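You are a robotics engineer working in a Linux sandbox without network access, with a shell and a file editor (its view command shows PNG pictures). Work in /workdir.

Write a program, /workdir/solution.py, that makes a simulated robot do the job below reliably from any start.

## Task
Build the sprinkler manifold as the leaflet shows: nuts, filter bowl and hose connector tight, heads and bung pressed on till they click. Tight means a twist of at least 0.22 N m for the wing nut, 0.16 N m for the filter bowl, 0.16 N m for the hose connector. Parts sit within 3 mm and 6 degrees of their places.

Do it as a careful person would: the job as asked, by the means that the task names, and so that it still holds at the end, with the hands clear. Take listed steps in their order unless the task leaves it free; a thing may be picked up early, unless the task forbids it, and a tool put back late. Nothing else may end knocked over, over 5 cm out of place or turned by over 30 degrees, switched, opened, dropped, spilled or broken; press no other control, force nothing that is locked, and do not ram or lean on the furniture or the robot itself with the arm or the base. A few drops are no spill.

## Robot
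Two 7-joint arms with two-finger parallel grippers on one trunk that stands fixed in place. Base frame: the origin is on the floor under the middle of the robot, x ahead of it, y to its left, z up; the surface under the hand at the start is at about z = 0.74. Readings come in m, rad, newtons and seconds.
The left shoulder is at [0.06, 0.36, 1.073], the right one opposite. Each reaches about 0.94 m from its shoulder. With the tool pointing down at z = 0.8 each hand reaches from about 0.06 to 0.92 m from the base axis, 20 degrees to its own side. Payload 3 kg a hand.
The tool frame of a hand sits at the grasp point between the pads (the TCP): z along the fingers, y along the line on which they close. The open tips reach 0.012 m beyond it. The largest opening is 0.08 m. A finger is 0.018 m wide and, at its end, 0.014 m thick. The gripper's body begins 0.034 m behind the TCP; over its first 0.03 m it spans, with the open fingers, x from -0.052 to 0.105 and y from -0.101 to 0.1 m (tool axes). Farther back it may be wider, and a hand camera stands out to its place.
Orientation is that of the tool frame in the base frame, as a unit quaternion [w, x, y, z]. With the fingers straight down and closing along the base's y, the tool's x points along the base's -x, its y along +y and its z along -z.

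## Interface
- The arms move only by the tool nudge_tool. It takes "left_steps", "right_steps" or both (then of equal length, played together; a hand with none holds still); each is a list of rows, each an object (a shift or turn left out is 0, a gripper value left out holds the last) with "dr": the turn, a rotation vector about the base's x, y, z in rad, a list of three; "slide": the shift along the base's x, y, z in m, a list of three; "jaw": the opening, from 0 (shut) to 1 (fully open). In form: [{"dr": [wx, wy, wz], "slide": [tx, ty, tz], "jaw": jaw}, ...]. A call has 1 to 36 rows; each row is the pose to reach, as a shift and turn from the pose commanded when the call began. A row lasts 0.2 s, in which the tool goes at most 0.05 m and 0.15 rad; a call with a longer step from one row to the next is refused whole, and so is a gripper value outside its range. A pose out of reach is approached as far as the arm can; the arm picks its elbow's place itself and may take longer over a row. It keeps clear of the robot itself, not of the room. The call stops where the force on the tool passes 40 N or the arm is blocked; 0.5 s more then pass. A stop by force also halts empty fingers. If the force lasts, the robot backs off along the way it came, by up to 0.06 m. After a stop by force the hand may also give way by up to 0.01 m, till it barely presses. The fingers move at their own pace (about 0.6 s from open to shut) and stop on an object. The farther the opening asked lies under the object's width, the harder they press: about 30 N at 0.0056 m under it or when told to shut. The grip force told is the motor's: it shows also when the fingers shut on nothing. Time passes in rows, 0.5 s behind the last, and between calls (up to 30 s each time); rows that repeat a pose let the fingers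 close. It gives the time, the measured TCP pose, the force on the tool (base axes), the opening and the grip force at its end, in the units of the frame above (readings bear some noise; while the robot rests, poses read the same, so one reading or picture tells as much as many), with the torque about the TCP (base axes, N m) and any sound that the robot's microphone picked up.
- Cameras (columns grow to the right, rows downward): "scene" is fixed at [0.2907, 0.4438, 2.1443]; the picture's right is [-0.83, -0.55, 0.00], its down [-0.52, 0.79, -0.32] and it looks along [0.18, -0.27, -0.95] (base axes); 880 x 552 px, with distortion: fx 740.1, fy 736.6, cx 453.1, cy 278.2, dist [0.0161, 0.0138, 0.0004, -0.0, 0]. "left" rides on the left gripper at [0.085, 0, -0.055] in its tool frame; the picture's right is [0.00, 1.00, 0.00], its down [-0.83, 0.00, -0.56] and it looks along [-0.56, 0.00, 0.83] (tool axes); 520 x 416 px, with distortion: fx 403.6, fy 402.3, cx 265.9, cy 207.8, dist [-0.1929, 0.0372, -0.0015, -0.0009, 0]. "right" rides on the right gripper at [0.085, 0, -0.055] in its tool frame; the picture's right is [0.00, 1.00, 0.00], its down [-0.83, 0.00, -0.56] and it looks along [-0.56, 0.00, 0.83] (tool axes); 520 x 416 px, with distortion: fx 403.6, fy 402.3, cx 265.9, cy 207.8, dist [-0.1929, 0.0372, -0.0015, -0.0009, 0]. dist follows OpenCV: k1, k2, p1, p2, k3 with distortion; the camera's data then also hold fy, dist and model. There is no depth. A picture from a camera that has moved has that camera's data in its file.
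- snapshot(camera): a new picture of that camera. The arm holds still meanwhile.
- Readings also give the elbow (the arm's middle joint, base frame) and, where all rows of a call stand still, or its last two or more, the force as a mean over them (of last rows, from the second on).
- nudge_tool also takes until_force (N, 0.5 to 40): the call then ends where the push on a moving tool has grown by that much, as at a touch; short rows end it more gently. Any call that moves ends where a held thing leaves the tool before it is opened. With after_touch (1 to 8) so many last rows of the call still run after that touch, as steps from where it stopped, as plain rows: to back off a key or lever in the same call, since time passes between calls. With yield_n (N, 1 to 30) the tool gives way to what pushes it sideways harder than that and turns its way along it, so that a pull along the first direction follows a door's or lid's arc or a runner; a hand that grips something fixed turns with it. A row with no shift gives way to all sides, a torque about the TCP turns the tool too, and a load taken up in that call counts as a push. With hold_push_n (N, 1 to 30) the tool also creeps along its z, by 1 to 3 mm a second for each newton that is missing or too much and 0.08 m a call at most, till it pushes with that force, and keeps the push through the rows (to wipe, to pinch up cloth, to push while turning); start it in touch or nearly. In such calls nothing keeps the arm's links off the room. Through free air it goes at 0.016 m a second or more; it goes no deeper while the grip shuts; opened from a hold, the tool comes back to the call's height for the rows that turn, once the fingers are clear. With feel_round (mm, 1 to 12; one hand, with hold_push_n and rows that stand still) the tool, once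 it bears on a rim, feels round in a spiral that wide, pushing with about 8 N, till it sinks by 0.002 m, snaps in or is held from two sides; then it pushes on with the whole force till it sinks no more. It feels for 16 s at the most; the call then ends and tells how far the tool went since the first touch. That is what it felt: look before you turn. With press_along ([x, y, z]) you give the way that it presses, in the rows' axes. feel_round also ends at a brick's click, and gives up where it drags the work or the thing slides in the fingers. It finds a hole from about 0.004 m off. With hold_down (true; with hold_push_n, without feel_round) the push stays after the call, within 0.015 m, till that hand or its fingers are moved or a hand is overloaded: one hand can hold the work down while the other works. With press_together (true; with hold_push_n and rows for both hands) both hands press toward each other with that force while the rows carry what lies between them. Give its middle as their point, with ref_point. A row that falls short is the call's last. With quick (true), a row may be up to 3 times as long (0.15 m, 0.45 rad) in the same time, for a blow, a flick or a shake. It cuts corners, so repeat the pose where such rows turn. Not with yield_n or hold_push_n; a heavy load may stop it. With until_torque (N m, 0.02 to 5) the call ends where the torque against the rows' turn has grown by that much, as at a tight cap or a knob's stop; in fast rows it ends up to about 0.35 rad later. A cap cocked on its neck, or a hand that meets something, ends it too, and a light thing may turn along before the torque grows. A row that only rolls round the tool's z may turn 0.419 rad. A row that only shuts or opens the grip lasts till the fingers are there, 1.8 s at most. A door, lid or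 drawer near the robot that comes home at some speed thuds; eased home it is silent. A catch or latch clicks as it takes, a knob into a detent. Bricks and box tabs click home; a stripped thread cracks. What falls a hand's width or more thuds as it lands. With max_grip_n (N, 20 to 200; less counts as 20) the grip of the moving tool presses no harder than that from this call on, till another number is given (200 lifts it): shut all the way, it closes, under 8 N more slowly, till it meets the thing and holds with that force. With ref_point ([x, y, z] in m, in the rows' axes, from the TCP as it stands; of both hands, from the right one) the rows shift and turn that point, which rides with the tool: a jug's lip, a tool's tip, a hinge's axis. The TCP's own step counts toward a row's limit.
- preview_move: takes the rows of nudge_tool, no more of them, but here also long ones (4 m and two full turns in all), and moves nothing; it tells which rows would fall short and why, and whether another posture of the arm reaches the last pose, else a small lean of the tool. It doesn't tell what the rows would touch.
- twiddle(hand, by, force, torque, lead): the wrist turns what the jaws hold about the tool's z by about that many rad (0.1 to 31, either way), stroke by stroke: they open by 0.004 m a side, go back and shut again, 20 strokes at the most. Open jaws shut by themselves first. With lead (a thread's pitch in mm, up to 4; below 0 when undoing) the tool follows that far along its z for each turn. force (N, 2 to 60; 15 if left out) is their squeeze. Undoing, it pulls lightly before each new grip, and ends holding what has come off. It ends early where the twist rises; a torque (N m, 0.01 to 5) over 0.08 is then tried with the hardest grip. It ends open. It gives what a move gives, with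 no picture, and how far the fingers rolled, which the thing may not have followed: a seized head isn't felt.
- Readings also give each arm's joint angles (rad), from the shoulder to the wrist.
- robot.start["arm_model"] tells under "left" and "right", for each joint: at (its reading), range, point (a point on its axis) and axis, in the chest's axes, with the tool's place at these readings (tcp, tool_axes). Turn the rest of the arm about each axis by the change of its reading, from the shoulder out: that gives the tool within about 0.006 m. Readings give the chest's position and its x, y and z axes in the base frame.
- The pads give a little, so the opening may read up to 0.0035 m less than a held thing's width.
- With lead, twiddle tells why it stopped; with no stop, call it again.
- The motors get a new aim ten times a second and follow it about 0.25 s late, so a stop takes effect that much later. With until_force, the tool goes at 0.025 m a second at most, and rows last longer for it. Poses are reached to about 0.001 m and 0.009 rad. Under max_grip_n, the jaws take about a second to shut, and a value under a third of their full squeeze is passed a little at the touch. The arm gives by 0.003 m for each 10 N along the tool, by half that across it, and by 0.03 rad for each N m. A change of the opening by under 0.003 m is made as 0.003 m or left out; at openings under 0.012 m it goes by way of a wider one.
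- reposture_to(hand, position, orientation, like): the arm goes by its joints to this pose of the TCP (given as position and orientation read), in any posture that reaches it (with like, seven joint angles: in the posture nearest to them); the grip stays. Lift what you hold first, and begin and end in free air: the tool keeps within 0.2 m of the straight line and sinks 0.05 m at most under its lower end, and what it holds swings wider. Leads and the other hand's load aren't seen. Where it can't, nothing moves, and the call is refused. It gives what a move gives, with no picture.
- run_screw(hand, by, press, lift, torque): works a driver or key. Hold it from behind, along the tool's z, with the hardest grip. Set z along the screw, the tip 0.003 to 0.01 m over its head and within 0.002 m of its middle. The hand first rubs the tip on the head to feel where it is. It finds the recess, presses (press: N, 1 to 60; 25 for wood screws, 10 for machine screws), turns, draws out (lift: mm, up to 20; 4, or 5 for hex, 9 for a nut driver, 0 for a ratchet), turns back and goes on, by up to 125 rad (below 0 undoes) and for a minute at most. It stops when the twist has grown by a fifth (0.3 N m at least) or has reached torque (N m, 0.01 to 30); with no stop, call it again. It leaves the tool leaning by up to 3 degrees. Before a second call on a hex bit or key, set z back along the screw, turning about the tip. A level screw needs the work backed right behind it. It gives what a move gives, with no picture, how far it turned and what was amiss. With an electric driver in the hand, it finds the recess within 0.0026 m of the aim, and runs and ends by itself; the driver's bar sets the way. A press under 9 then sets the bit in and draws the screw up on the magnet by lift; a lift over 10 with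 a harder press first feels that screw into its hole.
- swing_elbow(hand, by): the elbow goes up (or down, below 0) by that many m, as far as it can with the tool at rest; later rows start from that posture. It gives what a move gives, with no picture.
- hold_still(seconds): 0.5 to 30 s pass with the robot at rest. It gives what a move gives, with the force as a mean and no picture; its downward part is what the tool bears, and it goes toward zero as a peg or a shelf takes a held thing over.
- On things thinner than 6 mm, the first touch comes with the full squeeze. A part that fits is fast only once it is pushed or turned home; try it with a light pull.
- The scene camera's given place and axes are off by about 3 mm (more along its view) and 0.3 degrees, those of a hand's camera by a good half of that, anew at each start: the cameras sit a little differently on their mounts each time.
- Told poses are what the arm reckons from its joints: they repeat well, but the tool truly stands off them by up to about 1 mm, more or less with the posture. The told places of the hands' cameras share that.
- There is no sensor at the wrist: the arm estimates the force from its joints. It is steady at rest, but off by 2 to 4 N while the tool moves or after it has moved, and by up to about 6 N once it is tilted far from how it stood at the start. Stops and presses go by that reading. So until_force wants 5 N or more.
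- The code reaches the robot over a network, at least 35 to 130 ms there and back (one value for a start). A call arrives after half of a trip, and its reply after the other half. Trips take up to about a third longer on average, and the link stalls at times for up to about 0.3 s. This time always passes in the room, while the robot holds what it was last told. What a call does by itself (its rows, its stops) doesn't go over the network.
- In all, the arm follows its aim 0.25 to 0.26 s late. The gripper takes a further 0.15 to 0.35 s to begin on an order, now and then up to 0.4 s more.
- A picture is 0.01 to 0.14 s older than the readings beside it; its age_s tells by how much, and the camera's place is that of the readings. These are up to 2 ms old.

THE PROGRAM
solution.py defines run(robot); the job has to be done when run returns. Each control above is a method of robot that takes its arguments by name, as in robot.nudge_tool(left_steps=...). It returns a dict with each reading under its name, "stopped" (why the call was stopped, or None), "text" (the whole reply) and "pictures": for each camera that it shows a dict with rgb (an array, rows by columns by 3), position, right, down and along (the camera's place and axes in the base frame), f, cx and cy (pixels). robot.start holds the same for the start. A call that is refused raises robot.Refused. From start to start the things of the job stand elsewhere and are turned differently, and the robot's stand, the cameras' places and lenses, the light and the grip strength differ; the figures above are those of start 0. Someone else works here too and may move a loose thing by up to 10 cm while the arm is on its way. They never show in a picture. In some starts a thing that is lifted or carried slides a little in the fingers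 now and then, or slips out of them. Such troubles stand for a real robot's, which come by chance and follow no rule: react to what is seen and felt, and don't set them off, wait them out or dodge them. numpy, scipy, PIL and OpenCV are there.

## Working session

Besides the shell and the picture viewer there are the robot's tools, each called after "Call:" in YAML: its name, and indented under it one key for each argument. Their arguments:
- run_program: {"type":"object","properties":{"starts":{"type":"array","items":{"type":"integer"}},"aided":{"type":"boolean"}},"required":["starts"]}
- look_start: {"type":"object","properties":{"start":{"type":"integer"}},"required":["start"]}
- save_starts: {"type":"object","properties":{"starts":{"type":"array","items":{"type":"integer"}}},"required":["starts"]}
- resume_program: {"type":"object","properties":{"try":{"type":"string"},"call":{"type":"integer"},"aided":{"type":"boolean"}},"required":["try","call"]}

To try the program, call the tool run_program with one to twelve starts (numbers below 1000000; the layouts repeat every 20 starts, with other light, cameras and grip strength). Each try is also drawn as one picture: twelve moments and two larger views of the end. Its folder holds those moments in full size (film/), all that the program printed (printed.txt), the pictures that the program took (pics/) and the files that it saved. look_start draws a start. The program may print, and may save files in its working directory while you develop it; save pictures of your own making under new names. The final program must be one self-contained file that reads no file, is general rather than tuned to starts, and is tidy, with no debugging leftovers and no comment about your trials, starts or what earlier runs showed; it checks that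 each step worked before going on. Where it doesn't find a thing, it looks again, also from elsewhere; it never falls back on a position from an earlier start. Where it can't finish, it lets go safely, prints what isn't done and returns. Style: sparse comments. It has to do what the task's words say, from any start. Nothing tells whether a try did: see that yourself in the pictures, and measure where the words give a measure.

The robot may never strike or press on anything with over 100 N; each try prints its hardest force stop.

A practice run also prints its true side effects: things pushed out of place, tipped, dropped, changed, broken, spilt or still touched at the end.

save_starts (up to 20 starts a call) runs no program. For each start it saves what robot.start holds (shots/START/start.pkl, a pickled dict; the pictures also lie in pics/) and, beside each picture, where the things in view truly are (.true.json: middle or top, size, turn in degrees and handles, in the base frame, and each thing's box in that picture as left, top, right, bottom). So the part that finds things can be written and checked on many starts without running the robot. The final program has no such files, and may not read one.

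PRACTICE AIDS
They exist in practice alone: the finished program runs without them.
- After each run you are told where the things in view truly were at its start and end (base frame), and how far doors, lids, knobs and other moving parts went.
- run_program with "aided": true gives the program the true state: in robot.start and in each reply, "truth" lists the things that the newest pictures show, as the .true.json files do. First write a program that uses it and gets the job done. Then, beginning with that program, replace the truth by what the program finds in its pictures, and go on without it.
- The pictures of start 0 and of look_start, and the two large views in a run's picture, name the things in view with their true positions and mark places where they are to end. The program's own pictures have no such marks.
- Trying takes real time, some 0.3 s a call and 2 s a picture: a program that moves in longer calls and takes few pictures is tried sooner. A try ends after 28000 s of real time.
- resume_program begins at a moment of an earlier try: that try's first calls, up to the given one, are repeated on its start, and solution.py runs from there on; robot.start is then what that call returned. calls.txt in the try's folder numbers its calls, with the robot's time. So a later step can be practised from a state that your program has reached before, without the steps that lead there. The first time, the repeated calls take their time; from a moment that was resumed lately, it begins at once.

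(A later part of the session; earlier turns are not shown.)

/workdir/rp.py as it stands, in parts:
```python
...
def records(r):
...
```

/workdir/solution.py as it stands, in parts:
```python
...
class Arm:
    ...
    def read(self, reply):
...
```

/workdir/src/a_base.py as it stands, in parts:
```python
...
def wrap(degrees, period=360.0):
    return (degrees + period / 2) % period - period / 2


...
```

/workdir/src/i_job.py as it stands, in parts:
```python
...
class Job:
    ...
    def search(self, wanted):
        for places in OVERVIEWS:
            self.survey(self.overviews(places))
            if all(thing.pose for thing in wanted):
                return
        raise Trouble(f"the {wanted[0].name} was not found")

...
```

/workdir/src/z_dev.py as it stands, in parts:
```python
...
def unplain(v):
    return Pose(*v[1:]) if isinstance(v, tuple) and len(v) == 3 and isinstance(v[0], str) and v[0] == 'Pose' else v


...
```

Call:
run_program:
  starts: [156,149,143,153,159,147,160,158]
  aided: true

```text
start 156: the program ran to its end; ended at 419 s after 215 calls; force stops 0; side effects: none; picture: runs/049_start156/film.png
truly, at the start (base frame, m): manifold pipe middle [0.521, 0.153, 0.775], turned -86.0 degrees; rubber grommet middle [0.614, -0.057, 0.763], turned -81.0 degrees; long riser middle [0.721, -0.129, 0.818], turned -86.0 degrees; rubber grommet middle [0.68, -0.284, 0.763], turned 81.0 degrees; short riser middle [0.514, -0.129, 0.792], turned 146.0 degrees; rubber grommet middle [0.502, -0.183, 0.763], turned 54.0 degrees; medium riser middle [0.718, -0.069, 0.808], turned -86.0 degrees; filter screen middle [0.723, 0.535, 0.779], turned -73.0 degrees; wing nut middle [0.674, 0.583, 0.759], turned 37.0 degrees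; wing nut middle [0.591, 0.402, 0.759], turned 150.0 degrees; red sprinkler head middle [0.635, -0.234, 0.765], turned -139.0 degrees; green sprinkler head middle [0.759, -0.26, 0.765], turned 171.0 degrees; blue sprinkler head middle [0.799, -0.211, 0.765], turned -137.0 degrees; filter bowl middle [0.471, 0.512, 0.773], turned -44.0 degrees; hose connector middle [0.669, 0.386, 0.768], turned 138.0 degrees; flushing bung middle [0.512, 0.413, 0.765], turned -100.0 degrees
truly, at the end (base frame, m): manifold pipe middle [0.655, 0.162, 0.8], turned -86.0 degrees; rubber grommet middle [0.614, -0.057, 0.763], turned -81.0 degrees; long riser middle [0.721, -0.129, 0.818], turned -86.0 degrees; rubber grommet middle [0.68, -0.284, 0.763], turned 81.0 degrees; short riser middle [0.514, -0.129, 0.792], turned 146.0 degrees; rubber grommet middle [0.502, -0.183, 0.763], turned 54.0 degrees; medium riser middle [0.718, -0.069, 0.808], turned -86.0 degrees; filter screen middle [0.723, 0.535, 0.779], turned -73.0 degrees; wing nut middle [0.674, 0.583, 0.759], turned 37.0 degrees; wing nut middle [0.629, 0.207, 0.792], turned 67.0 degrees; red sprinkler head middle [0.635, -0.234, 0.765], turned -139.0 degrees; green sprinkler head middle [0.759, -0.26, 0.765], turned 171.0 degrees; blue sprinkler head middle [0.799, -0.211, 0.765], turned -137.0 degrees; filter bowl middle [0.471, 0.512, 0.773], turned -44.0 degrees; hose connector middle [0.669, 0.386, 0.768], turned 138.0 degrees; flushing bung middle [0.512, 0.413, 0.765], turned -100.0 degrees
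The bung is pressed down, but no click was heard.
The green head is pressed down, but no click was heard.
The blue head is pressed down, but no click was heard.
The red head is pressed down, but no click was heard.

start 149: the program ran to its end; ended at 469 s after 264 calls; force stops 0; side effects: none; picture: runs/049_start149/film.png
truly, at the start (base frame, m): manifold pipe middle [0.627, -0.019, 0.775], turned -88.0 degrees; rubber grommet middle [0.597, -0.453, 0.763], turned 142.0 degrees; long riser middle [0.819, -0.307, 0.818], turned -88.0 degrees; rubber grommet middle [0.612, -0.224, 0.763], turned -17.0 degrees; short riser middle [0.737, -0.415, 0.792], turned -128.0 degrees; rubber grommet middle [0.776, -0.476, 0.753], turned -32.0 degrees; medium riser middle [0.817, -0.247, 0.808], turned -88.0 degrees; filter screen middle [0.569, 0.274, 0.779], turned 141.0 degrees; wing nut middle [0.717, 0.259, 0.759], turned 5.0 degrees; wing nut middle [0.768, 0.252, 0.759], turned -23.0 degrees; red sprinkler head middle [0.86, -0.505, 0.753], turned 75.0 degrees; green sprinkler head middle [0.634, -0.387, 0.765], turned 17.0 degrees; blue sprinkler head middle [0.728, -0.238, 0.765], turned -21.0 degrees; filter bowl middle [0.608, 0.203, 0.773], turned 27.0 degrees; hose connector middle [0.747, 0.389, 0.768], turned 118.0 degrees; flushing bung middle [0.607, 0.354, 0.765], turned 153.0 degrees
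truly, at the end (base frame, m): manifold pipe middle [0.76, -0.014, 0.8], turned -88.0 degrees; rubber grommet middle [0.597, -0.453, 0.763], turned 142.0 degrees; long riser middle [0.819, -0.307, 0.818], turned -88.0 degrees; rubber grommet middle [0.612, -0.224, 0.763], turned -17.0 degrees; short riser middle [0.736, -0.415, 0.792], turned -128.0 degrees; rubber grommet middle [0.776, -0.477, 0.753], turned -32.0 degrees; medium riser middle [0.817, -0.247, 0.808], turned -88.0 degrees; filter screen middle [0.569, 0.274, 0.779], turned 141.0 degrees; wing nut middle [0.735, 0.033, 0.792], turned 40.0 degrees; wing nut middle [0.771, 0.251, 0.759], turned -23.0 degrees; red sprinkler head middle [0.86, -0.505, 0.753], turned 75.0 degrees; green sprinkler head middle [0.634, -0.387, 0.765], turned 17.0 degrees; blue sprinkler head middle [0.728, -0.238, 0.765], turned -21.0 degrees; filter bowl middle [0.606, 0.206, 0.774], turned 118.0 degrees; hose connector middle [0.752, 0.392, 0.768], turned 25.0 degrees; flushing bung middle [0.607, 0.354, 0.765], turned 153.0 degrees
The bung is pressed down, but no click was heard.
The green head is pressed down, but no click was heard.
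The blue head is pressed down, but no click was heard.
The red head is pressed down, but no click was heard.

start 143: the program ran to its end; ended at 522 s after 329 calls; force stops 0; side effects: none; picture: runs/049_start143/film.png
truly, at the start (base frame, m): manifold pipe middle [0.5, 0.001, 0.775], turned -95.0 degrees; rubber grommet middle [0.45, -0.403, 0.763], turned -4.0 degrees; long riser middle [0.655, -0.309, 0.818], turned -95.0 degrees; rubber grommet middle [0.427, -0.283, 0.763], turned -141.0 degrees; short riser middle [0.609, -0.331, 0.792], turned -18.0 degrees; rubber grommet middle [0.519, -0.45, 0.763], turned -9.0 degrees; medium riser middle [0.661, -0.249, 0.808], turned -95.0 degrees; filter screen middle [0.604, 0.316, 0.779], turned 92.0 degrees; wing nut middle [0.568, 0.244, 0.759], turned -169.0 degrees; wing nut middle [0.484, 0.299, 0.759], turned 69.0 degrees; red sprinkler head middle [0.595, -0.377, 0.765], turned 173.0 degrees; green sprinkler head middle [0.423, -0.357, 0.765], turned -102.0 degrees; blue sprinkler head middle [0.7, -0.443, 0.765], turned -123.0 degrees; filter bowl middle [0.698, 0.404, 0.773], turned -138.0 degrees; hose connector middle [0.527, 0.364, 0.768], turned 47.0 degrees; flushing bung middle [0.539, 0.202, 0.765], turned -119.0 degrees
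truly, at the end (base frame, m): manifold pipe middle [0.635, -0.012, 0.8], turned -95.0 degrees; rubber grommet middle [0.45, -0.403, 0.763], turned -4.0 degrees; long riser middle [0.655, -0.309, 0.818], turned -95.0 degrees; short riser middle [0.609, -0.331, 0.792], turned -18.0 degrees; rubber grommet middle [0.519, -0.45, 0.763], turned -9.0 degrees; filter screen middle [0.604, 0.317, 0.779], turned 92.0 degrees; wing nut middle [0.57, 0.245, 0.759], turned -169.0 degrees; wing nut middle [0.607, -0.055, 0.792], turned -160.0 degrees; red sprinkler head middle [0.595, -0.376, 0.765], turned 173.0 degrees; blue sprinkler head middle [0.7, -0.443, 0.765], turned -123.0 degrees; filter bowl middle [0.699, 0.402, 0.774], turned -48.0 degrees; hose connector middle [0.531, 0.361, 0.768], turned -44.0 degrees; flushing bung middle [0.538, 0.202, 0.765], turned -119.0 degrees; riser block middle [0.655, -0.309, 0.764], turned -95.0 degrees
The bung is pressed down, but no click was heard.
The green head is pressed down, but no click was heard.
The blue head is pressed down, but no click was heard.
The red head is pressed down, but no click was heard.

start 153: the program ran to its end; ended at 482 s after 319 calls; force stops 0; side effects: none; picture: runs/049_start153/film.png
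truly, at the start (base frame, m): manifold pipe middle [0.616, 0.134, 0.775], turned -87.0 degrees; rubber grommet middle [0.672, -0.364, 0.763], turned -151.0 degrees; long riser middle [0.807, -0.196, 0.818], turned -85.0 degrees; rubber grommet middle [0.699, -0.227, 0.763], turned 72.0 degrees; short riser middle [0.793, -0.099, 0.792], turned -79.0 degrees; rubber grommet middle [0.703, -0.292, 0.763], turned 2.0 degrees; medium riser middle [0.801, -0.136, 0.808], turned -85.0 degrees; filter screen middle [0.625, 0.477, 0.779], turned 155.0 degrees; wing nut middle [0.755, 0.292, 0.759], turned -172.0 degrees; wing nut middle [0.578, 0.454, 0.759], turned -5.0 degrees; red sprinkler head middle [0.654, -0.103, 0.765], turned -178.0 degrees; green sprinkler head middle [0.624, -0.274, 0.765], turned -167.0 degrees; blue sprinkler head middle [0.728, -0.123, 0.765], turned -67.0 degrees; filter bowl middle [0.705, 0.386, 0.773], turned -5.0 degrees; hose connector middle [0.68, 0.319, 0.768], turned 5.0 degrees; flushing bung middle [0.745, 0.464, 0.765], turned 100.0 degrees
truly, at the end (base frame, m): manifold pipe middle [0.732, 0.091, 0.8], turned -85.0 degrees; rubber grommet middle [0.671, -0.364, 0.763], turned -151.0 degrees; long riser middle [0.807, -0.196, 0.818], turned -85.0 degrees; rubber grommet middle [0.699, -0.227, 0.763], turned 72.0 degrees; short riser middle [0.793, -0.099, 0.792], turned -79.0 degrees; rubber grommet middle [0.703, -0.292, 0.763], turned 2.0 degrees; medium riser middle [0.801, -0.136, 0.808], turned -85.0 degrees; wing nut middle [0.712, 0.045, 0.792], turned -121.0 degrees; red sprinkler head middle [0.654, -0.103, 0.765], turned -178.0 degrees; green sprinkler head middle [0.624, -0.274, 0.765], turned -167.0 degrees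; blue sprinkler head middle [0.728, -0.123, 0.765], turned -67.0 degrees
The bung is pressed down, but no click was heard.
The green head is pressed down, but no click was heard.
The blue head is pressed down, but no click was heard.
The red head is pressed down, but no click was heard.

start 159: the program ran to its end; ended at 447 s after 246 calls; force stops 0; side effects: none; picture: runs/049_start159/film.png
truly, at the start (base frame, m): manifold pipe middle [0.519, 0.035, 0.775], turned -89.0 degrees; rubber grommet middle [0.556, -0.373, 0.763], turned -95.0 degrees; long riser middle [0.708, -0.255, 0.818], turned -89.0 degrees; rubber grommet middle [0.643, -0.329, 0.763], turned -172.0 degrees; short riser middle [0.645, -0.244, 0.792], turned -155.0 degrees; rubber grommet middle [0.554, -0.17, 0.763], turned -151.0 degrees; medium riser middle [0.707, -0.195, 0.808], turned -89.0 degrees; filter screen middle [0.482, 0.365, 0.779], turned -28.0 degrees; wing nut middle [0.733, 0.44, 0.759], turned 17.0 degrees; wing nut middle [0.493, 0.3, 0.759], turned 164.0 degrees; red sprinkler head middle [0.735, -0.384, 0.765], turned -174.0 degrees; green sprinkler head middle [0.504, -0.347, 0.765], turned 74.0 degrees; blue sprinkler head middle [0.495, -0.186, 0.765], turned 176.0 degrees; filter bowl middle [0.622, 0.327, 0.773], turned -143.0 degrees; hose connector middle [0.62, 0.421, 0.768], turned 86.0 degrees; flushing bung middle [0.525, 0.246, 0.765], turned 5.0 degrees
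truly, at the end (base frame, m): manifold pipe middle [0.654, 0.037, 0.8], turned -90.0 degrees; rubber grommet middle [0.556, -0.373, 0.763], turned -95.0 degrees; long riser middle [0.708, -0.255, 0.818], turned -89.0 degrees; rubber grommet middle [0.643, -0.329, 0.763], turned -172.0 degrees; short riser middle [0.645, -0.244, 0.792], turned -155.0 degrees; rubber grommet middle [0.554, -0.17, 0.763], turned -151.0 degrees; medium riser middle [0.707, -0.195, 0.808], turned -89.0 degrees; filter screen middle [0.482, 0.365, 0.779], turned -28.0 degrees; wing nut middle [0.733, 0.44, 0.759], turned 17.0 degrees; wing nut middle [0.493, 0.3, 0.759], turned 164.0 degrees; red sprinkler head middle [0.735, -0.384, 0.765], turned -174.0 degrees; green sprinkler head middle [0.504, -0.347, 0.765], turned 74.0 degrees; blue sprinkler head middle [0.495, -0.186, 0.765], turned 176.0 degrees; filter bowl middle [0.666, 0.118, 0.845], turned 85.0 degrees; hose connector middle [0.62, 0.421, 0.768], turned 86.0 degrees; flushing bung middle [0.525, 0.246, 0.765], turned 5.0 degrees
Trouble: the filter bowl is not where it was
Trouble: the filter bowl is not where it was
The bung is pressed down, but no click was heard.
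The green head is pressed down, but no click was heard.
The blue head is pressed down, but no click was heard.
The red head is pressed down, but no click was heard.

start 147: the program ran to its end; ended at 453 s after 248 calls; force stops 0; side effects: none; picture: runs/049_start147/film.png
truly, at the start (base frame, m): manifold pipe middle [0.59, 0.054, 0.775], turned -90.0 degrees; rubber grommet middle [0.709, -0.24, 0.763], turned 21.0 degrees; long riser middle [0.773, -0.24, 0.818], turned -90.0 degrees; rubber grommet middle [0.573, -0.25, 0.763], turned -135.0 degrees; short riser middle [0.557, -0.374, 0.792], turned -105.0 degrees; rubber grommet middle [0.636, -0.355, 0.763], turned -48.0 degrees; medium riser middle [0.773, -0.18, 0.808], turned -90.0 degrees; filter screen middle [0.744, 0.349, 0.779], turned 171.0 degrees; wing nut middle [0.574, 0.453, 0.759], turned -30.0 degrees; wing nut middle [0.57, 0.402, 0.759], turned -84.0 degrees; red sprinkler head middle [0.543, -0.141, 0.765], turned 83.0 degrees; green sprinkler head middle [0.709, -0.353, 0.765], turned 138.0 degrees; blue sprinkler head middle [0.642, -0.142, 0.765], turned -90.0 degrees; filter bowl middle [0.663, 0.395, 0.773], turned 2.0 degrees; hose connector middle [0.775, 0.422, 0.768], turned 0.0 degrees; flushing bung middle [0.575, 0.252, 0.765], turned 49.0 degrees
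truly, at the end (base frame, m): manifold pipe middle [0.725, 0.054, 0.8], turned -91.0 degrees; long riser middle [0.773, -0.24, 0.818], turned -90.0 degrees; short riser middle [0.557, -0.374, 0.792], turned -105.0 degrees; rubber grommet middle [0.636, -0.355, 0.763], turned -48.0 degrees; medium riser middle [0.773, -0.18, 0.808], turned -90.0 degrees; filter screen middle [0.744, 0.349, 0.779], turned 171.0 degrees; wing nut middle [0.574, 0.453, 0.759], turned -30.0 degrees; wing nut middle [0.57, 0.402, 0.759], turned -84.0 degrees; red sprinkler head middle [0.543, -0.141, 0.765], turned 83.0 degrees; green sprinkler head middle [0.709, -0.353, 0.765], turned 138.0 degrees; blue sprinkler head middle [0.642, -0.142, 0.765], turned -90.0 degrees; filter bowl middle [0.739, 0.134, 0.845], turned -1.0 degrees; hose connector middle [0.775, 0.422, 0.768], turned 0.0 degrees; flushing bung middle [0.575, 0.252, 0.765], turned 49.0 degrees
Trouble: the filter bowl is not where it was
The bung is pressed down, but no click was heard.
The green head is pressed down, but no click was heard.
The blue head is pressed down, but no click was heard.
The red head is pressed down, but no click was heard.

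start 160: the program ran to its end; ended at 425 s after 239 calls; force stops 0; side effects: none; picture: runs/049_start160/film.png
truly, at the start (base frame, m): manifold pipe middle [0.53, 0.013, 0.775], turned -96.0 degrees; rubber grommet middle [0.487, -0.171, 0.763], turned 161.0 degrees; long riser middle [0.679, -0.3, 0.818], turned -96.0 degrees; rubber grommet middle [0.53, -0.242, 0.763], turned -159.0 degrees; short riser middle [0.745, -0.403, 0.762], turned 50.0 degrees; rubber grommet middle [0.451, -0.335, 0.763], turned -150.0 degrees; medium riser middle [0.686, -0.24, 0.808], turned -96.0 degrees; filter screen middle [0.518, 0.237, 0.779], turned 4.0 degrees; wing nut middle [0.564, 0.304, 0.759], turned -125.0 degrees; wing nut middle [0.555, 0.368, 0.759], turned -53.0 degrees; red sprinkler head middle [0.598, -0.25, 0.765], turned -165.0 degrees; green sprinkler head middle [0.541, -0.177, 0.765], turned 154.0 degrees; blue sprinkler head middle [0.584, -0.091, 0.765], turned -14.0 degrees; filter bowl middle [0.687, 0.37, 0.773], turned -179.0 degrees; hose connector middle [0.754, 0.35, 0.768], turned 78.0 degrees; flushing bung middle [0.842, 0.352, 0.765], turned 54.0 degrees
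truly, at the end (base frame, m): manifold pipe middle [0.664, -0.002, 0.8], turned -97.0 degrees; rubber grommet middle [0.487, -0.171, 0.763], turned 161.0 degrees; long riser middle [0.679, -0.3, 0.818], turned -96.0 degrees; rubber grommet middle [0.53, -0.242, 0.763], turned -159.0 degrees; short riser middle [0.745, -0.403, 0.762], turned 50.0 degrees; rubber grommet middle [0.451, -0.335, 0.763], turned -150.0 degrees; medium riser middle [0.686, -0.24, 0.808], turned -96.0 degrees; filter screen middle [0.518, 0.237, 0.779], turned 4.0 degrees; wing nut middle [0.564, 0.304, 0.759], turned -125.0 degrees; wing nut middle [0.555, 0.368, 0.759], turned -53.0 degrees; red sprinkler head middle [0.598, -0.25, 0.765], turned -165.0 degrees; green sprinkler head middle [0.541, -0.177, 0.765], turned 154.0 degrees; blue sprinkler head middle [0.584, -0.091, 0.765], turned -14.0 degrees; filter bowl middle [0.687, 0.37, 0.773], turned -179.0 degrees; hose connector middle [0.695, 0.134, 0.833], turned 180.0 degrees; flushing bung middle [0.842, 0.352, 0.765], turned 54.0 degrees
The bung is pressed down, but no click was heard.
The green head is pressed down, but no click was heard.
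The blue head is pressed down, but no click was heard.
The red head is pressed down, but no click was heard.

start 158: the program ran to its end; ended at 413 s after 244 calls; force stops 0; side effects: none; picture: runs/049_start158/film.png
truly, at the start (base frame, m): manifold pipe middle [0.574, 0.127, 0.775], turned 96.0 degrees; rubber grommet middle [0.685, -0.122, 0.763], turned -17.0 degrees; long riser middle [0.767, -0.186, 0.818], turned -88.0 degrees; rubber grommet middle [0.618, -0.154, 0.763], turned -137.0 degrees; short riser middle [0.778, -0.285, 0.792], turned -100.0 degrees; rubber grommet middle [0.549, -0.194, 0.763], turned 171.0 degrees; medium riser middle [0.765, -0.126, 0.808], turned -88.0 degrees; filter screen middle [0.72, 0.423, 0.779], turned -114.0 degrees; wing nut middle [0.706, 0.337, 0.759], turned -98.0 degrees; wing nut middle [0.548, 0.352, 0.759], turned -178.0 degrees; red sprinkler head middle [0.803, -0.329, 0.765], turned 42.0 degrees; green sprinkler head middle [0.841, -0.263, 0.765], turned 85.0 degrees; blue sprinkler head middle [0.571, -0.335, 0.765], turned -93.0 degrees; filter bowl middle [0.582, 0.443, 0.773], turned 14.0 degrees; hose connector middle [0.716, 0.491, 0.768], turned -168.0 degrees; flushing bung middle [0.798, 0.507, 0.765], turned 62.0 degrees
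truly, at the end (base frame, m): manifold pipe middle [0.709, 0.107, 0.8], turned -89.0 degrees; rubber grommet middle [0.685, -0.122, 0.763], turned -17.0 degrees; long riser middle [0.767, -0.186, 0.818], turned -88.0 degrees; rubber grommet middle [0.618, -0.154, 0.763], turned -137.0 degrees; short riser middle [0.778, -0.285, 0.792], turned -100.0 degrees; rubber grommet middle [0.549, -0.194, 0.763], turned 171.0 degrees; medium riser middle [0.765, -0.126, 0.808], turned -88.0 degrees; filter screen middle [0.72, 0.423, 0.779], turned -114.0 degrees; wing nut middle [0.706, 0.337, 0.759], turned -98.0 degrees; wing nut middle [0.548, 0.352, 0.759], turned -178.0 degrees; red sprinkler head middle [0.803, -0.329, 0.765], turned 42.0 degrees; green sprinkler head middle [0.841, -0.263, 0.765], turned 85.0 degrees; blue sprinkler head middle [0.571, -0.335, 0.765], turned -93.0 degrees; filter bowl middle [0.582, 0.443, 0.773], turned 14.0 degrees; hose connector middle [0.719, 0.246, 0.833], turned 135.0 degrees; flushing bung middle [0.798, 0.507, 0.765], turned 62.0 degrees
The bung is pressed down, but no click was heard.
The green head is pressed down, but no click was heard.
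The blue head is pressed down, but no click was heard.
The red head is pressed down, but no click was heard.
```

```bash
cd /workdir && cp old/final_047.py solution.py; grep -h TXT runs/049*/log.txt | cut -c1-200 | head -3; cat > mq.py <<'E'
import re,glob,sys
for f in sorted(glob.glob('runs/%s/log.txt'%sys.argv[1])):
    s=open(f).read(); print(f[5:17],re.findall(r'== (.*?) call',s)[1],re.findall(r'fork \S+ \S+ (\S+) True (\S+)',s)[-2:],re.findall(r'turned (\S+) True (\S+)',s)[-2:],re.findall(r'M0 \[.*?\] (.*)',s))
    for tag in sys.argv[2].split(','):
        rows=re.findall(r' M %s (\S+) (\S+) (None|\[ *[-\d]+)'%tag,s)
        print('  ',tag,' '.join('%s:%d'%(y.strip('[ ')[:4],round(-100*float(t))) for a,t,y in rows[-18:]))
E
python3 mq.py '049*' on,again
```

```text
   TXT stopped in row 5 (left hand): the torque grew by the amount asked; the commanded pose is now the measured one
   TXT stopped in row 14 (left hand): the torque grew by the amount asked; the commanded pose is now the measured one
   TXT stopped in row 25 (left hand): the torque grew by the amount asked; the commanded pose is now the measured one
049_start143 right wing nut [('12.22', '-0.03'), ('1.05', '-0.18')] [] ['-0.03 [-162.      0.79]']
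   on -162:10 -162:1 -162:0 -162:5 -162:18 -162:11 -162:15 -162:13 -170:4 -170:5 -170:23 180:1 180:3 180:9 180:5 173:8
   again -114:-16 -118:-13 -121:-16 -124:-13 -127:-15 -132:-3 -137:-12 -142:-5 -150:-5 -151:-1 -159:-21 -160:-15 -160:2 -160:-1 -160:9 -160:-1 -160:-4 -160:8
049_start147 filter bowl [] [('1181.93', '-0.14'), ('1184.46', '-0.13')] ['0.13 [1.   0.84]']
   on 0:-23 -1:-53 -1:-68 -1:-69 -1:-52 -1:-60 -1:-85
   again 38:-15 36:-17 34:-16 31:-15 29:-12 26:-14 24:-19 21:-19 19:-26 16:-25 14:-27 11:-34 9:-32 6:-29 4:-41 1:-40 -1:-27 -1:-123
049_start149 left wing nut [('65.24', '-0.51'), ('59.46', '-0.48')] [] ['0.22 [80.    0.79]']
   on 80:-14 80:-6 80:0 80:-9 80:-3 80:-5 80:-13 79:-62 77:-67 74:-75 72:-73 70:-81 69:-84 67:-80 64:-82 62:-65
   again 62:-45 62:-20 62:-44 61:-64 61:-46 61:-49 60:-37 60:-46 60:-43 58:-38 57:-58 53:-66 48:-48 43:-33 40:-31
049_start153 right wing nut [('29.62', '0.11'), ('31.68', '-0.13')] [] ['-0.32 [-137.      0.79]']
   on -137:18 -137:-1 -137:0 -137:27 -137:21 -137:5 -137:25 -137:22 -137:4 -137:-1 -141:-4 -143:7 -143:-5 -143:-17 -150:-24 -158:-8
   again -88:18 -90:14 -92:-19 -97:16 -98:-11 -100:8 -104:5 -108:9 -112:-10 -114:-3 -114:0 -115:6 -115:4 -116:2 -116:19 -117:7 -119:-3 -120:9
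049_start156 left wing nut [('79.24', '-0.11'), ('69.07', '-0.43')] [] ['0.21 [86.    0.79]']
   on 86:-25 86:-6 86:-6 86:-5 86:-1 86:-3 86:-5 86:-4 84:-52 81:-48 79:-58 76:-68 74:-63 72:-63 70:-67 68:-69
   again 68:-16 68:-20
049_start158 hose connector [] [('1086.15', '-0.18'), ('1089.14', '-0.21')] ['-0.03 [137.     0.83]']
   on 136:-22 135:-45 135:-52 135:-60 135:-68
   again 156:-4 153:-9 151:-4 148:-11 146:-12 143:-16 141:-17 138:-20 136:-18 135:-62 135:-53 136:-63 135:-56 135:-51 136:-47 135:-47 135:-34 135:-26
049_start159 filter bowl [] [('1080.84', '0.0'), ('1081.5', '-0.2')] ['-0.05 [86.    0.84]']
   on 85:-6 85:-50 84:-77
   again 109:-4 107:-13 105:-3 102:-14 100:-2 97:-1 95:-29 92:-28 90:-32 88:-30 85:-24 85:-49 84:-50 85:-21 85:-14 85:-58 84:-63 84:-88
049_start160 hose connector [] [('1081.46', '-0.09'), ('1083.38', '-0.25')] ['0.12 [-178.      0.83]']
   on -179:-43 180:-44 180:-37 180:-43 180:-48 180:-56 179:-69 179:-78 179:-88
   again -142:9 -144:10 -146:2 -149:1 -152:2 -154:5 -157:2 -159:-1 -161:-8 -164:-10 -166:-17 -169:-19 -171:-22 -174:-19 -176:-24 -178:-31 179:-55 179:-83
```

```bash
cd /workdir && for r in 143 153 149; do echo $r; sed -n '/spin/,/M0/p' runs/049_start$r/log.txt | grep -v TXT | cut -c1-95 | sed 's/  */ /g' | tr '\n' ';' | sed 's/fork//g; s/False//g'; echo; done; grep ' M on' runs/049_start143/log.txt | sed 's/  */ /g; s/ M on//' | tr '\n' ';'
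```

```text
143
 spin left {'lean': 19} 50.0 -160.0;[85] track 0.67 [-0.26 -1.1 0.18] 0.18; seen 0.88 0.44 [0.18 0.12 5.59] -14.53 0.0;  -104.53 6.52 -160.0  -0.01 [-1.8 0.7 0.1];  37.0 6.02 -160.0  -0.01 [-2.2 0.6 0.9];  37.0 5.82 -160.0  0.02 [-0.1 -1. 2.1];  37.0 5.22 -160.0  0.02 [-1.9 1. -0.9];  37.0 4.62 -160.0  0.13 [-1.7 0.7 0.3];  37.0 4.02 -160.0  0.15 [ 0.3 1.4 -0.2];  37.0 3.62 -160.0  -0.01 [-0.1 1.3 -0.7];  37.0 3.02 -160.0  0.03 [0.4 0.6 0.6];  37.0 2.72 -160.0  0.15 [-1. 0.8 2. ];  37.0 2.12 -160.0  0.1 [1. 1.7 1.2];  37.0 1.82 -160.0  0.06 [ 0.3 -0.4 -1.1];  37.0 1.22 -160.0  0.03 [-0.2 1.4 1.7];  37.0 0.72 -160.0  -0.18 [0.6 8.9 2.8];  37.0 0.42 12.22 True -0.03 [-1.2 0.6 0.8];  37.0 0.42 1.05 True -0.18 [-1.4 0.2 1.6];[175] seen 0.76 0.33 [-0.13 0.17 0. ] -251.69 0.0; M0 [ 0.6 -0.05 0.81 25.05 18.9 -1.32] -0.03 [-162. 0.79];
153
 spin right {'lean': 19} 155.0 -55.0;[83] seen 0.82 0.39 [-0.04 -0.05 5.99] 0.01 0.0;  90.01 6.03 -55.0  0.12 [-1.6 -0.3 0.4];  142.0 5.93 -55.0  0.1 [-1.1 -0.8 -0.3];  142.0 5.23 -55.0  -0.11 [ 0. -0.1 -1.4];  142.0 4.93 -55.0  0.16 [0. 0.4 0.5];  142.0 4.53 -55.0  0.06 [-0.4 -0.6 0.3];  142.0 3.83 -55.0  0.05 [ 0.6 0.5 -0.8];  142.0 3.53 -55.0  0.13 [-0.4 0.8 -0.3];  142.0 2.53 -55.0  0.06 [-0.7 -1.1 0. ];  142.0 2.43 -55.0  0.21 [-0.4 -0.3 0.7];  142.0 1.83 -55.0  -0.03 [-0.8 0.8 0.6];  142.0 1.33 -55.0  0.19 [0.1 0.3 0.4];  142.0 0.93 -55.0  0.13 [ 0.4 -0.6 0.2];  142.0 0.33 29.62 True 0.11 [-2.2 -1.8 2. ];  142.0 0.33 31.68 True -0.13 [ 0.6 -2.4 0.1];[167] seen 0.68 0.34 [ 0.02 -0.03 -0.24] -227.77 0.0; M0 [ 0.71 0.05 0.81 55.68 19.23 1.86] -0.32 [-137. 0.79];
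149
 spin right {'lean': 10} 155.0 -55.0;[99] seen 0.82 0.61 [-0.06 -0.07 6.07] -165.12 0.0;  104.88 5.79 -55.0  0.02 [-0.4 0.5 -0.7];  142.0 5.19 -55.0  -0.07 [ 0.7 0.2 -0.8];  142.0 4.69 -55.0  -0.11 [-1.6 -0.4 -1.6];  142.0 4.39 -55.0  0.01 [-0.1 -0.5 -1.4];  142.0 3.79 -55.0  -0.09 [-0.3 1.7 -2.4];  142.0 3.09 -55.0  -0.19 [0.4 0.3 0.8];  142.0 2.79 -55.0  0.05 [-0.4 0.1 -2.2];  142.0 2.19 -55.0  -0.16 [-0.3 1.1 -0.5];  142.0 1.69 -55.0  -0.11 [ 0.4 0.8 -1.4];  142.0 1.39 -55.0  -0.15 [ 0.4 -0.1 -0.9];  142.0 0.89 -55.0  -0.17 [ 1.1 0.2 -1.8];  142.0 0.19 -55.0  -0.08 [ 0.3 -0.1 -0.8];  142.0 -0.11 65.24 True -0.51 [ 1.2 -0.1 -2.1];  142.0 -0.11 59.46 True -0.48 [ 1. 0. -2.8]; STOP stopped in row 3 (right hand): the held thing left the tool; the commanded pose is now t;[184] seen 0.69 0.36 [-0.05 -0.01 -0.43] -9.54 0.0; M0 [ 0.74 0.03 0.81 83.46 9.52 0.68] 0.22 [80. 0.79];
 21.8 -0.1 [-162. 0.79] [0.3 0.8 0.6] 10.1 ; 19.0 -0.01 [-162. 0.79] [-1.4 0.9 -0.6] 10.1 ; 16.1 0.0 [-162. 0.79] [ 0.3 0.3 -0.7] 10.1 ; 12.8 -0.05 [-162. 0.79] [-1.3 1.6 0.1] 10.1 ; 10.0 -0.18 [-162. 0.79] [-0.6 1.1 0.4] 10.1 ; 7.2 -0.11 [-162. 0.79] [-0.4 1.4 -1.4] 10.1 ; 3.8 -0.15 [-162. 0.79] [-0.2 1.2 0.7] 10.1 ; 0.9 -0.13 [-162. 0.79] [-1. 1. -0.6] 10.1 ; -2.2 -0.04 [-170. 0.79] [-1.4 0.8 -0.5] 10.1 ; -5.0 -0.05 [-170. 0.79] [-1.8 1.3 -0.5] 10.1 ; -7.9 -0.23 [-170. 0.79] [-0.1 1.6 0.8] 10.1 ; -10.5 -0.01 [180. 0.79] [-1. -0.3 -0.1] 9.5 ; -14.2 -0.03 [180. 0.79] [ 0.1 -0.1 -0.1] 9.5 ; -17.0 -0.09 [180. 0.79] [-0.6 0.8 -0.8] 9.5 ; -19.7 -0.05 [180. 0.79] [-0.2 2.3 2.1] 9.9 ; -23.1 -0.08 [173. 0.79] [ 0. -0.2 0.8] 13.0 ;
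```

```bash
cd /workdir && cat > mq2.py <<'E'
import re,glob,sys
for n in sys.argv[1].split(','):
    s=open(glob.glob('runs/%s*%s/log.txt'%(sys.argv[3],n))[0]).read(); print(n)
    for tag in sys.argv[2].split(','):
        rows=re.findall(r' M %s (\S+) (\S+) (None|\[ *[-\d]+).*\] ([\d.]+) (.*)'%tag,s)
        print('  ',tag,' | '.join('%d %s t%d o%s%s'%(round(float(a)),y.strip('[ ')[:4],round(100*float(t)),o,' S' if st else '') for a,t,y,o,st in rows))
E
python3 mq2.py 143,153,149 off,again 049;  python3 mq2.py 153,149,156 on 049
```

```text
143
   off -16 173 t-22 o10.1 | -9 173 t-8 o10.1 | -2 173 t-6 o10.1 | 5 173 t-1 o10.1 | 12 173 t-12 o10.1 | 18 -174 t-46 o6.3 | 26 -170 t-2 o10.3 | 32 -160 t-11 o6.3 | 40 -155 t-18 o7.6 | 46 -150 t-20 o7.6 | 54 -144 t-12 o7.6 | 60 -130 t-33 o6.3 | 68 -130 t-22 o9.7 | 75 -122 t-23 o7.6 | 82 -119 t-13 o8.2 | 89 -114 t-23 o8.2 | 96 -112 t-23 o6.9 | 103 -108 t-19 o6.7 | 110 -98 t-23 o6.7 | 117 -66 t-3 o8.8
   again 112 -66 t-10 o8.8 | 107 -66 t-1 o8.8 | 102 -66 t-7 o8.8 | 97 -68 t-6 o9.2 | 92 -73 t-6 o9.2 | 87 -78 t-2 o9.2 | 82 -83 t-4 o9.2 | 77 -87 t1 o9.2 | 72 -91 t0 o9.7 | 67 -95 t1 o9.9 | 62 -99 t-2 o10.1 | 57 -102 t-3 o10.5 | 53 -105 t13 o10.9 | 48 -108 t13 o11.3 | 43 -114 t16 o10.7 | 38 -118 t13 o10.5 | 32 -121 t16 o10.1 | 27 -124 t13 o10.5 | 23 -127 t15 o10.5 | 18 -132 t3 o10.7 | 12 -137 t12 o10.5 | 7 -142 t5 o10.5 | 2 -150 t5 o12.8 | -2 -151 t1 o10.9 | -7 -159 t21 o9.5 | -13 -160 t15 o11.1 | -18 -160 t-2 o8.8 | -23 -160 t1 o9.0 | -28 -160 t-9 o9.0 | -33 -160 t1 o9.0 | -38 -160 t4 o9.0 | -43 -160 t-8 o9.0
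153
   off 15 -160 t-11 o9.6 | 22 -160 t-5 o9.6 | 28 -160 t-19 o9.6 | 35 -160 t-19 o9.9 | 42 -156 t-35 o9.6 | 49 -148 t-42 o8.1 | 56 -141 t-3 o10.4 | 63 -126 t-5 o10.1 | 70 -126 t-3 o10.4 | 78 -119 t-26 o12.0 | 84 -104 t-38 o6.0 | 92 -98 t-18 o10.1 | 99 -90 t-8 o9.6 | 106 -75 t-13 o9.4 | 113 -75 t-26 o9.6 | 119 -75 t-3 o9.9 | 127 -67 t-18 o9.9 | 134 -61 t-28 o9.9 | 140 -54 t-7 o9.6 | 148 -48 t-16 o9.9
   again 143 -48 t-8 o9.4 | 138 -48 t-16 o9.4 | 133 -48 t-20 o9.4 | 128 -48 t-14 o9.4 | 123 -48 t-3 o9.4 | 118 -48 t-17 o9.6 | 113 -50 t-21 o9.9 | 108 -55 t-8 o9.9 | 102 -60 t-26 o9.9 | 98 -64 t-28 o9.6 | 93 -70 t-22 o9.6 | 88 -74 t-18 o9.9 | 83 -88 t-12 o9.1 | 78 -88 t-15 o9.6 | 73 -88 t-18 o10.4 | 68 -90 t-14 o10.4 | 63 -92 t19 o11.2 | 58 -97 t-16 o9.9 | 53 -98 t11 o10.7 | 48 -100 t-8 o10.9 | 43 -104 t-5 o11.2 | 38 -108 t-9 o11.2 | 33 -112 t10 o10.1 | 28 -114 t3 o9.9 | 23 -114 t0 o9.6 | 18 -115 t-6 o9.4 | 13 -115 t-4 o9.1 | 8 -116 t-2 o9.1 | 3 -116 t-19 o9.1 | -2 -117 t-7 o9.1 | -8 -119 t3 o8.8 | -13 -120 t-9 o8.8
149
   off 43 62 t30 o7.9 S
   again 38 62 t45 o9.0 | 33 62 t20 o10.7 | 28 62 t44 o12.1 | 24 61 t64 o13.4 | 18 61 t46 o14.4 | 13 61 t49 o15.2 | 8 60 t37 o15.6 | 4 60 t46 o16.3 | -2 60 t43 o16.8 | -7 58 t38 o17.2 | -11 57 t58 o17.5 | -16 53 t66 o17.5 | -21 48 t48 o17.2 | -26 43 t33 o16.3 | -32 40 t31 o9.5 S
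153
   on 52 -137 t-18 o8.6 | 50 -137 t1 o8.6 | 46 -137 t0 o8.6 | 44 -137 t-27 o8.6 | 41 -137 t-21 o8.6 | 38 -137 t-5 o8.6 | 35 -137 t-25 o8.8 | 32 -137 t-22 o8.8 | 28 -137 t-4 o9.1 | 26 -137 t1 o9.4 | 23 -141 t4 o8.1 | 20 -143 t-7 o7.0 | 17 -143 t5 o7.5 | 14 -143 t17 o8.1 | 11 -150 t24 o8.8 | 8 -158 t8 o6.2
149
   on 80 80 t14 o10.1 | 77 80 t6 o10.1 | 74 80 t0 o10.1 | 72 80 t9 o10.1 | 68 80 t3 o10.1 | 65 80 t5 o10.1 | 62 80 t13 o10.2 | 60 79 t62 o8.1 | 58 77 t67 o8.3 | 54 74 t75 o8.4 | 52 72 t73 o8.7 | 49 70 t81 o8.9 | 46 69 t84 o9.3 | 43 67 t80 o9.6 | 40 64 t82 o9.9 | 36 62 t65 o10.7
156
   on 90 86 t25 o9.0 | 87 86 t6 o9.0 | 84 86 t6 o9.0 | 81 86 t5 o9.0 | 78 86 t1 o9.0 | 75 86 t3 o9.0 | 72 86 t5 o9.0 | 69 86 t4 o9.7 | 67 84 t52 o8.6 | 64 81 t48 o8.4 | 61 79 t58 o8.6 | 58 76 t68 o8.8 | 55 74 t63 o9.0 | 52 72 t63 o9.2 | 49 70 t67 o9.7 | 46 68 t69 o9.9
```

```bash
cd /workdir && cat > na.py <<'E'
import re,glob,sys
out={}
for f in sorted(glob.glob('runs/%s/log.txt'%sys.argv[1])):
    for blk in open(f).read().split('== ')[1:]:
        name=blk.split(' call')[0]
        if 'nut' not in name or 'fork' not in blk: continue
        blk=blk.split('M0')[0]
        seen=re.findall(r'seen \S+ \S+ \[(.*?)\] (\S+)',blk); first=re.findall(r'seen \S+ \S+ \[(.*?)\] (\S+)',blk.split('fork')[0])[-1]
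        forks=re.findall(r'fork (\S+) \S+ (\S+) (\w+)',blk)
        past=(float(first[1])-float(seen[-1][1])+60)%180-60
        # rough total from the strokes
        tot=0; prev=None
        for a,b,st in forks:
            tot+=(prev-float(b)) if prev is not None and a==pa else float(a)-float(b)-17
            prev,pa=(float(b),a) if st=='True' else (None,a)
        out.setdefault(name,[]).append('%s:%d(%d)'%(f[14:17],past,tot-2160))
for k,v in out.items(): print(k,' '.join(v))
E
python3 na.py '04[1359]*'
```

```text
left wing nut 103:28(34) 104:25(33) 105:24(31) 106:22(27) 107:28(25) 108:43(65) 109:32(32) 110:20(25) 111:24(32) 112:25(27) 123:28(34) 124:25(32) 125:23(17) 126:34(39) 127:25(31) 128:24(22) 129:30(29) 130:27(32) 131:29(35) 132:35(41) 133:25(24) 134:24(31) 135:24(21) 136:29(34) 137:27(34) 138:25(31) 139:29(29) 140:32(36) 141:32(31) 142:26(32) 149:24(28) 156:18(18)
right wing nut 103:23(16) 104:22(25) 105:17(22) 106:23(26) 107:25(21) 109:22(25) 110:33(60) 111:54(61) 112:29(66) 123:26(29) 124:28(132) 125:31(28) 126:20(37) 127:31(145) 128:24(27) 129:15(12) 130:29(26) 131:22(15) 132:21(24) 133:19(27) 134:23(25) 135:42(133) 136:25(26) 137:25(28) 138:39(132) 139:23(26) 140:19(18) 141:29(139) 142:21(24) 143:57(57) 153:47(41)
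```

```bash
cd /workdir; ls runs/048_start162/pics | grep png | sort -n | tr '\n' ' ' | sed 's/.png//g; s/_left/l/g; s/_right/r/g' | cut -c1-600; echo; grep snapshot runs/048_start162/calls.txt | awk '{printf "%s@%d ",$1,$2}' | cut -c1-900; cat raw.py
```

```text
000l 000r 000_scene 002l 004r 008r 011r 013r 017r 020r 024l 027l 029l 033l 036l 039l 041l 046r 050r 053r 060r 064r 066r 071l 074l 076l 081l 088l 090l 094l 096l 102r 104r 107r 112r 120r 122r 125r 130r 138r 141r 143r 147r 149r 158r 252r 255r 257r 259r 269r 271r 275r 277r 281l 283l 285l 287l 293r 298r 303r 305r 309l 311l 313l 315l 319r 328r 330r 333l 343l 345l 350r 360r 362r 364r 373r 376r 378r 383r 390r 392r 395r 399r 401r 409r 499r 502r 504r 506r 510r 513r 519r 522l 524l 526l 530l 537l 540l 545r 549r 556r 558r 561l 566l 568l 574l 577l 624l 627l 629l 631l 635l 637l 646l 649l 651l 653l 657l 664l 

2@1 4@3 7@18 9@24 11@27 14@32 16@35 19@42 21@47 23@51 26@55 28@58 30@79 32@83 35@101 39@106 41@112 47@123 50@129 52@133 56@144 58@148 60@153 64@157 70@169 72@173 75@178 77@181 82@191 84@194 86@207 91@213 98@226 100@230 102@235 107@241 114@261 116@265 118@269 122@274 124@277 132@290 217@482 220@487 222@490 224@495 233@506 235@510 239@516 241@519 244@526 246@529 248@539 250@543 255@563 260@570 265@580 267@583 270@590 272@593 274@603 276@607 279@620 288@635 290@639 293@652 302@663 304@667 309@687 318@702 320@706 322@711 331@725 333@729 335@733 340@739 347@759 349@762 351@767 355@772 357@776 365@789 451@983 454@988 456@992 458@997 462@1002 464@1006 470@1015 473@1025 475@1029 477@1036 481@1041 488@1056 490@1060 495@1077 499@1081 506@1095 508@1099 511@1111 515@1116 517@1120 523@1127 526@1133 571@1282 574@1286 576@1290 578@1295 582@1299 584@1306 592@1321 595@1326 597@1330 599@1337 603@1341 610@
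"""raw.py cols scale RUN_START:calls ... : raw pictures"""
from rp import *
ims=[];lab=[]
for a in sys.argv[3:]:
    r,c=a.split(':'); R=records(r.replace('_','_start'))
    for k in c.split(','):
        im=cv2.imread(R[int(k)][3]['file'])[::-1,::-1]; ims.append((255*(im/255.)**float(os.environ.get('G',0.75))).astype(np.uint8)); lab.append(r[4:]+':'+k)
mont(ims,'v/a.png',int(sys.argv[1]),float(sys.argv[2]),lab)
```

```bash
cd /workdir && cat > pn.py <<'E'
import glob,sys,cv2,numpy as np
cols,sc=int(sys.argv[1]),float(sys.argv[2]); ims=[]
for a in sys.argv[3:]:
    r,c=a.split(':')
    for k in c.split(','):
        f=glob.glob('runs/%s/pics/%03d_*.png'%(r.replace('_','_start'),int(k)))[0]
        im=cv2.resize(cv2.imread(f)[::-1,::-1],None,fx=sc,fy=sc,interpolation=cv2.INTER_AREA); cv2.putText(im,k,(4,18),0,.6,(0,255,255),2); ims.append(im)
while len(ims)%cols: ims.append(ims[0]*0)
cv2.imwrite('v/a.png',np.vstack([np.hstack(ims[i:i+cols]) for i in range(0,len(ims),cols)]))
E
python3 pn.py 5 0.6 048_162:257,259,269,277,285,293,298,305,313,315,319,330,333,345,350,362,364,376,378,383
```

```text
(no output)
```

View /workdir/v/a.png

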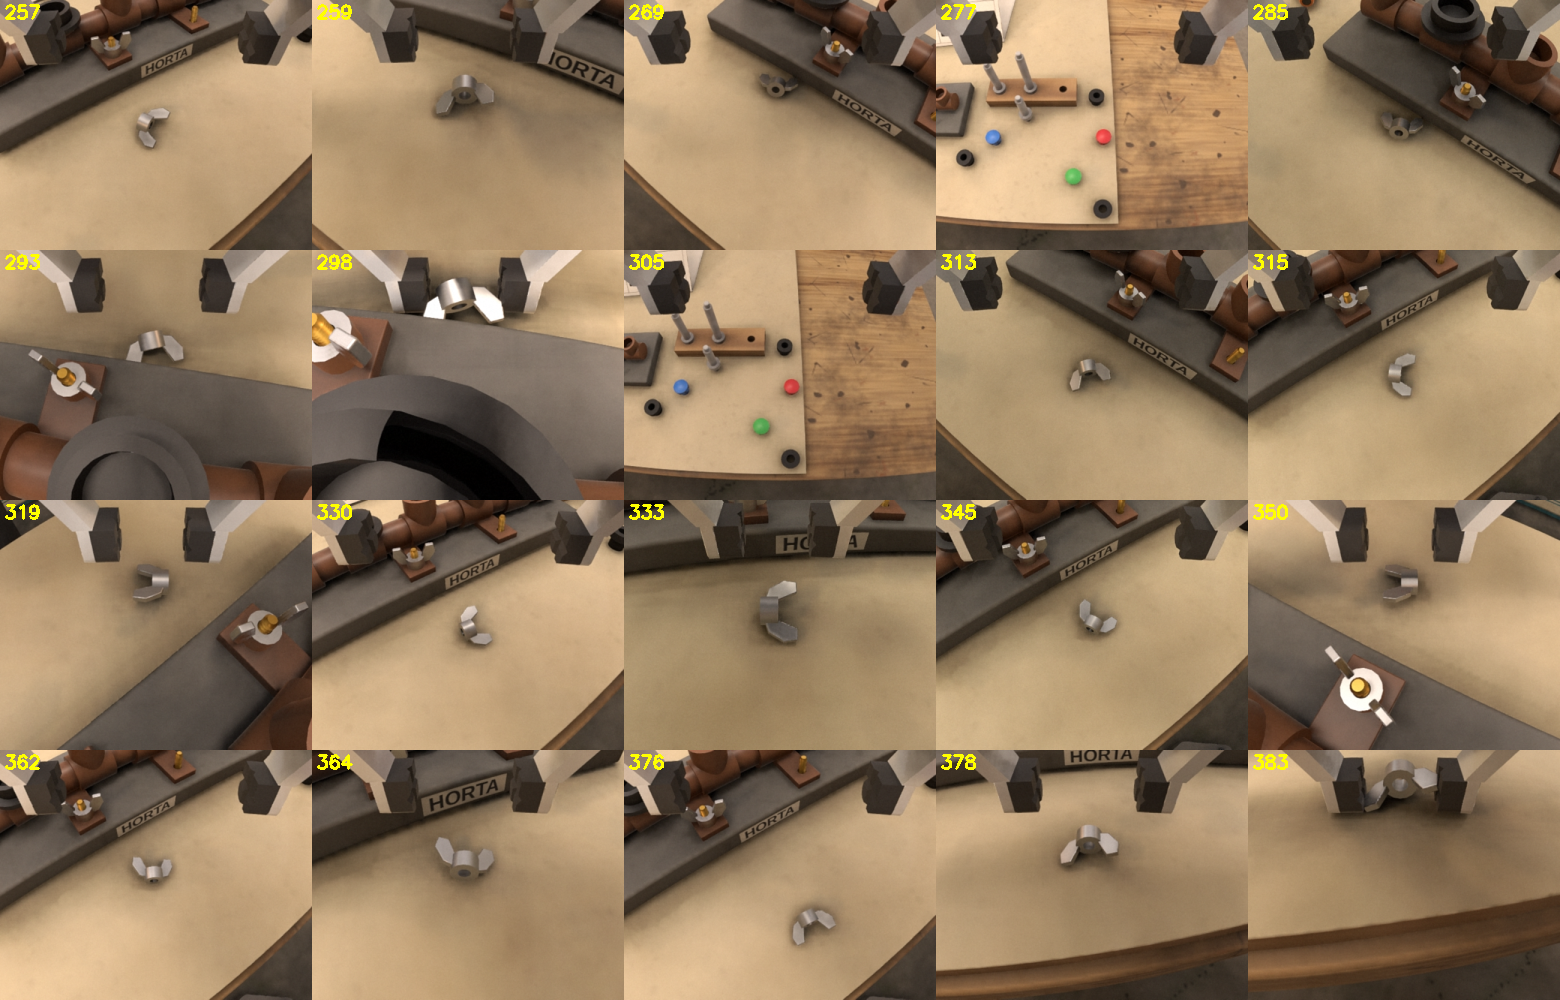

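```bash
cd /workdir && cat > np_.py <<'E'
from rp import *
import re,collections
S=collections.defaultdict(list)
for d in sorted(glob.glob('runs/%s/log.txt'%sys.argv[1])):
    r=d.split('/')[1]; txt=open(d).read()
    try: R=records(r)
    except Exception as e: continue
    for m in re.finditer(r' move (\w+) wing nut (\w+) (-?\d+)/(-?\d+) (-?\d+)/(-?\d+) \S+ (\w+) (\d+)\n((?:.*\n){1,8})',txt):
        rest=m[9].split(' move ')[0]; h=re.search(r'\[(\d+)\]  hover',rest)
        if not h: continue
        st=R[int(h[1])][3]; t=[t for t in st['things'] if t['name']==m[1]+' wing nut'][0]; P=unplain(t['pose'])
        kind='up' if P.tilt<1 else 'inv' if P.tilt>179 else '121' if P.tilt>100 else 'rolled' if abs(P.R[2,1])>.15 else 'flat'
        rel=round(wrap(int(m[3])-P.yaw)/90)*90
        e=re.search(r'!! the \w+ wing nut (.*) call',rest.split('inspect')[0])
        res='ok' if not e else 'moved' if 'where' in e[1] else 'slip' if 'slip' in e[1] else e[1][-9:]
        S[kind,abs(rel)].append((r[1:3]+'_'+r[9:],h[1],m[4],res,round(np.degrees(np.arcsin(P.R[2,1])))))
for k,v in sorted(S.items()):
    print(k,len(v),'ok',sum(x[3]=='ok' for x in v),[x for x in v if x[3] not in('ok',) or (k[0] in('rolled','121') and len(sys.argv)>2)])
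E
./py np_.py '04[1-9]*' all | sed "s/'//g"
```

```text
(121, 0) 3 ok 3 [(43_130, 225, -45, ok, 0), (45_134, 269, -48, ok, 0), (45_139, 219, 0, ok, 0)]
(121, 90) 1 ok 0 [(46_140, 50, -45,  (8.5 mm), 0)]
(121, 180) 1 ok 1 [(43_125, 206, 0, ok, 0)]
(flat, 0) 25 ok 24 [(43_130, 177, 0, slip, 0)]
(flat, 90) 10 ok 10 []
(flat, 180) 48 ok 44 [(42_114, 53, 10, slip, 0), (45_134, 53, 10,  (0.0 mm), 0), (45_134, 101, 0, slip, 0), (45_139, 177, 0, slip, -1)]
(rolled, 0) 4 ok 4 [(41_111, 177, 0, ok, 19), (43_131, 175, 0, ok, 19), (46_129, 92, -45, ok, 19), (46_136, 90, -45, ok, -20)]
(rolled, 90) 2 ok 2 [(46_129, 119, -30, ok, 20), (46_140, 136, -30, ok, -23)]
(rolled, 180) 2 ok 1 [(41_111, 53, 0, ok, 19), (43_131, 53, 0, (14.0 mm), 19)]
(up, 0) 10 ok 10 []
(up, 90) 2 ok 2 []
(up, 180) 12 ok 12 []
```

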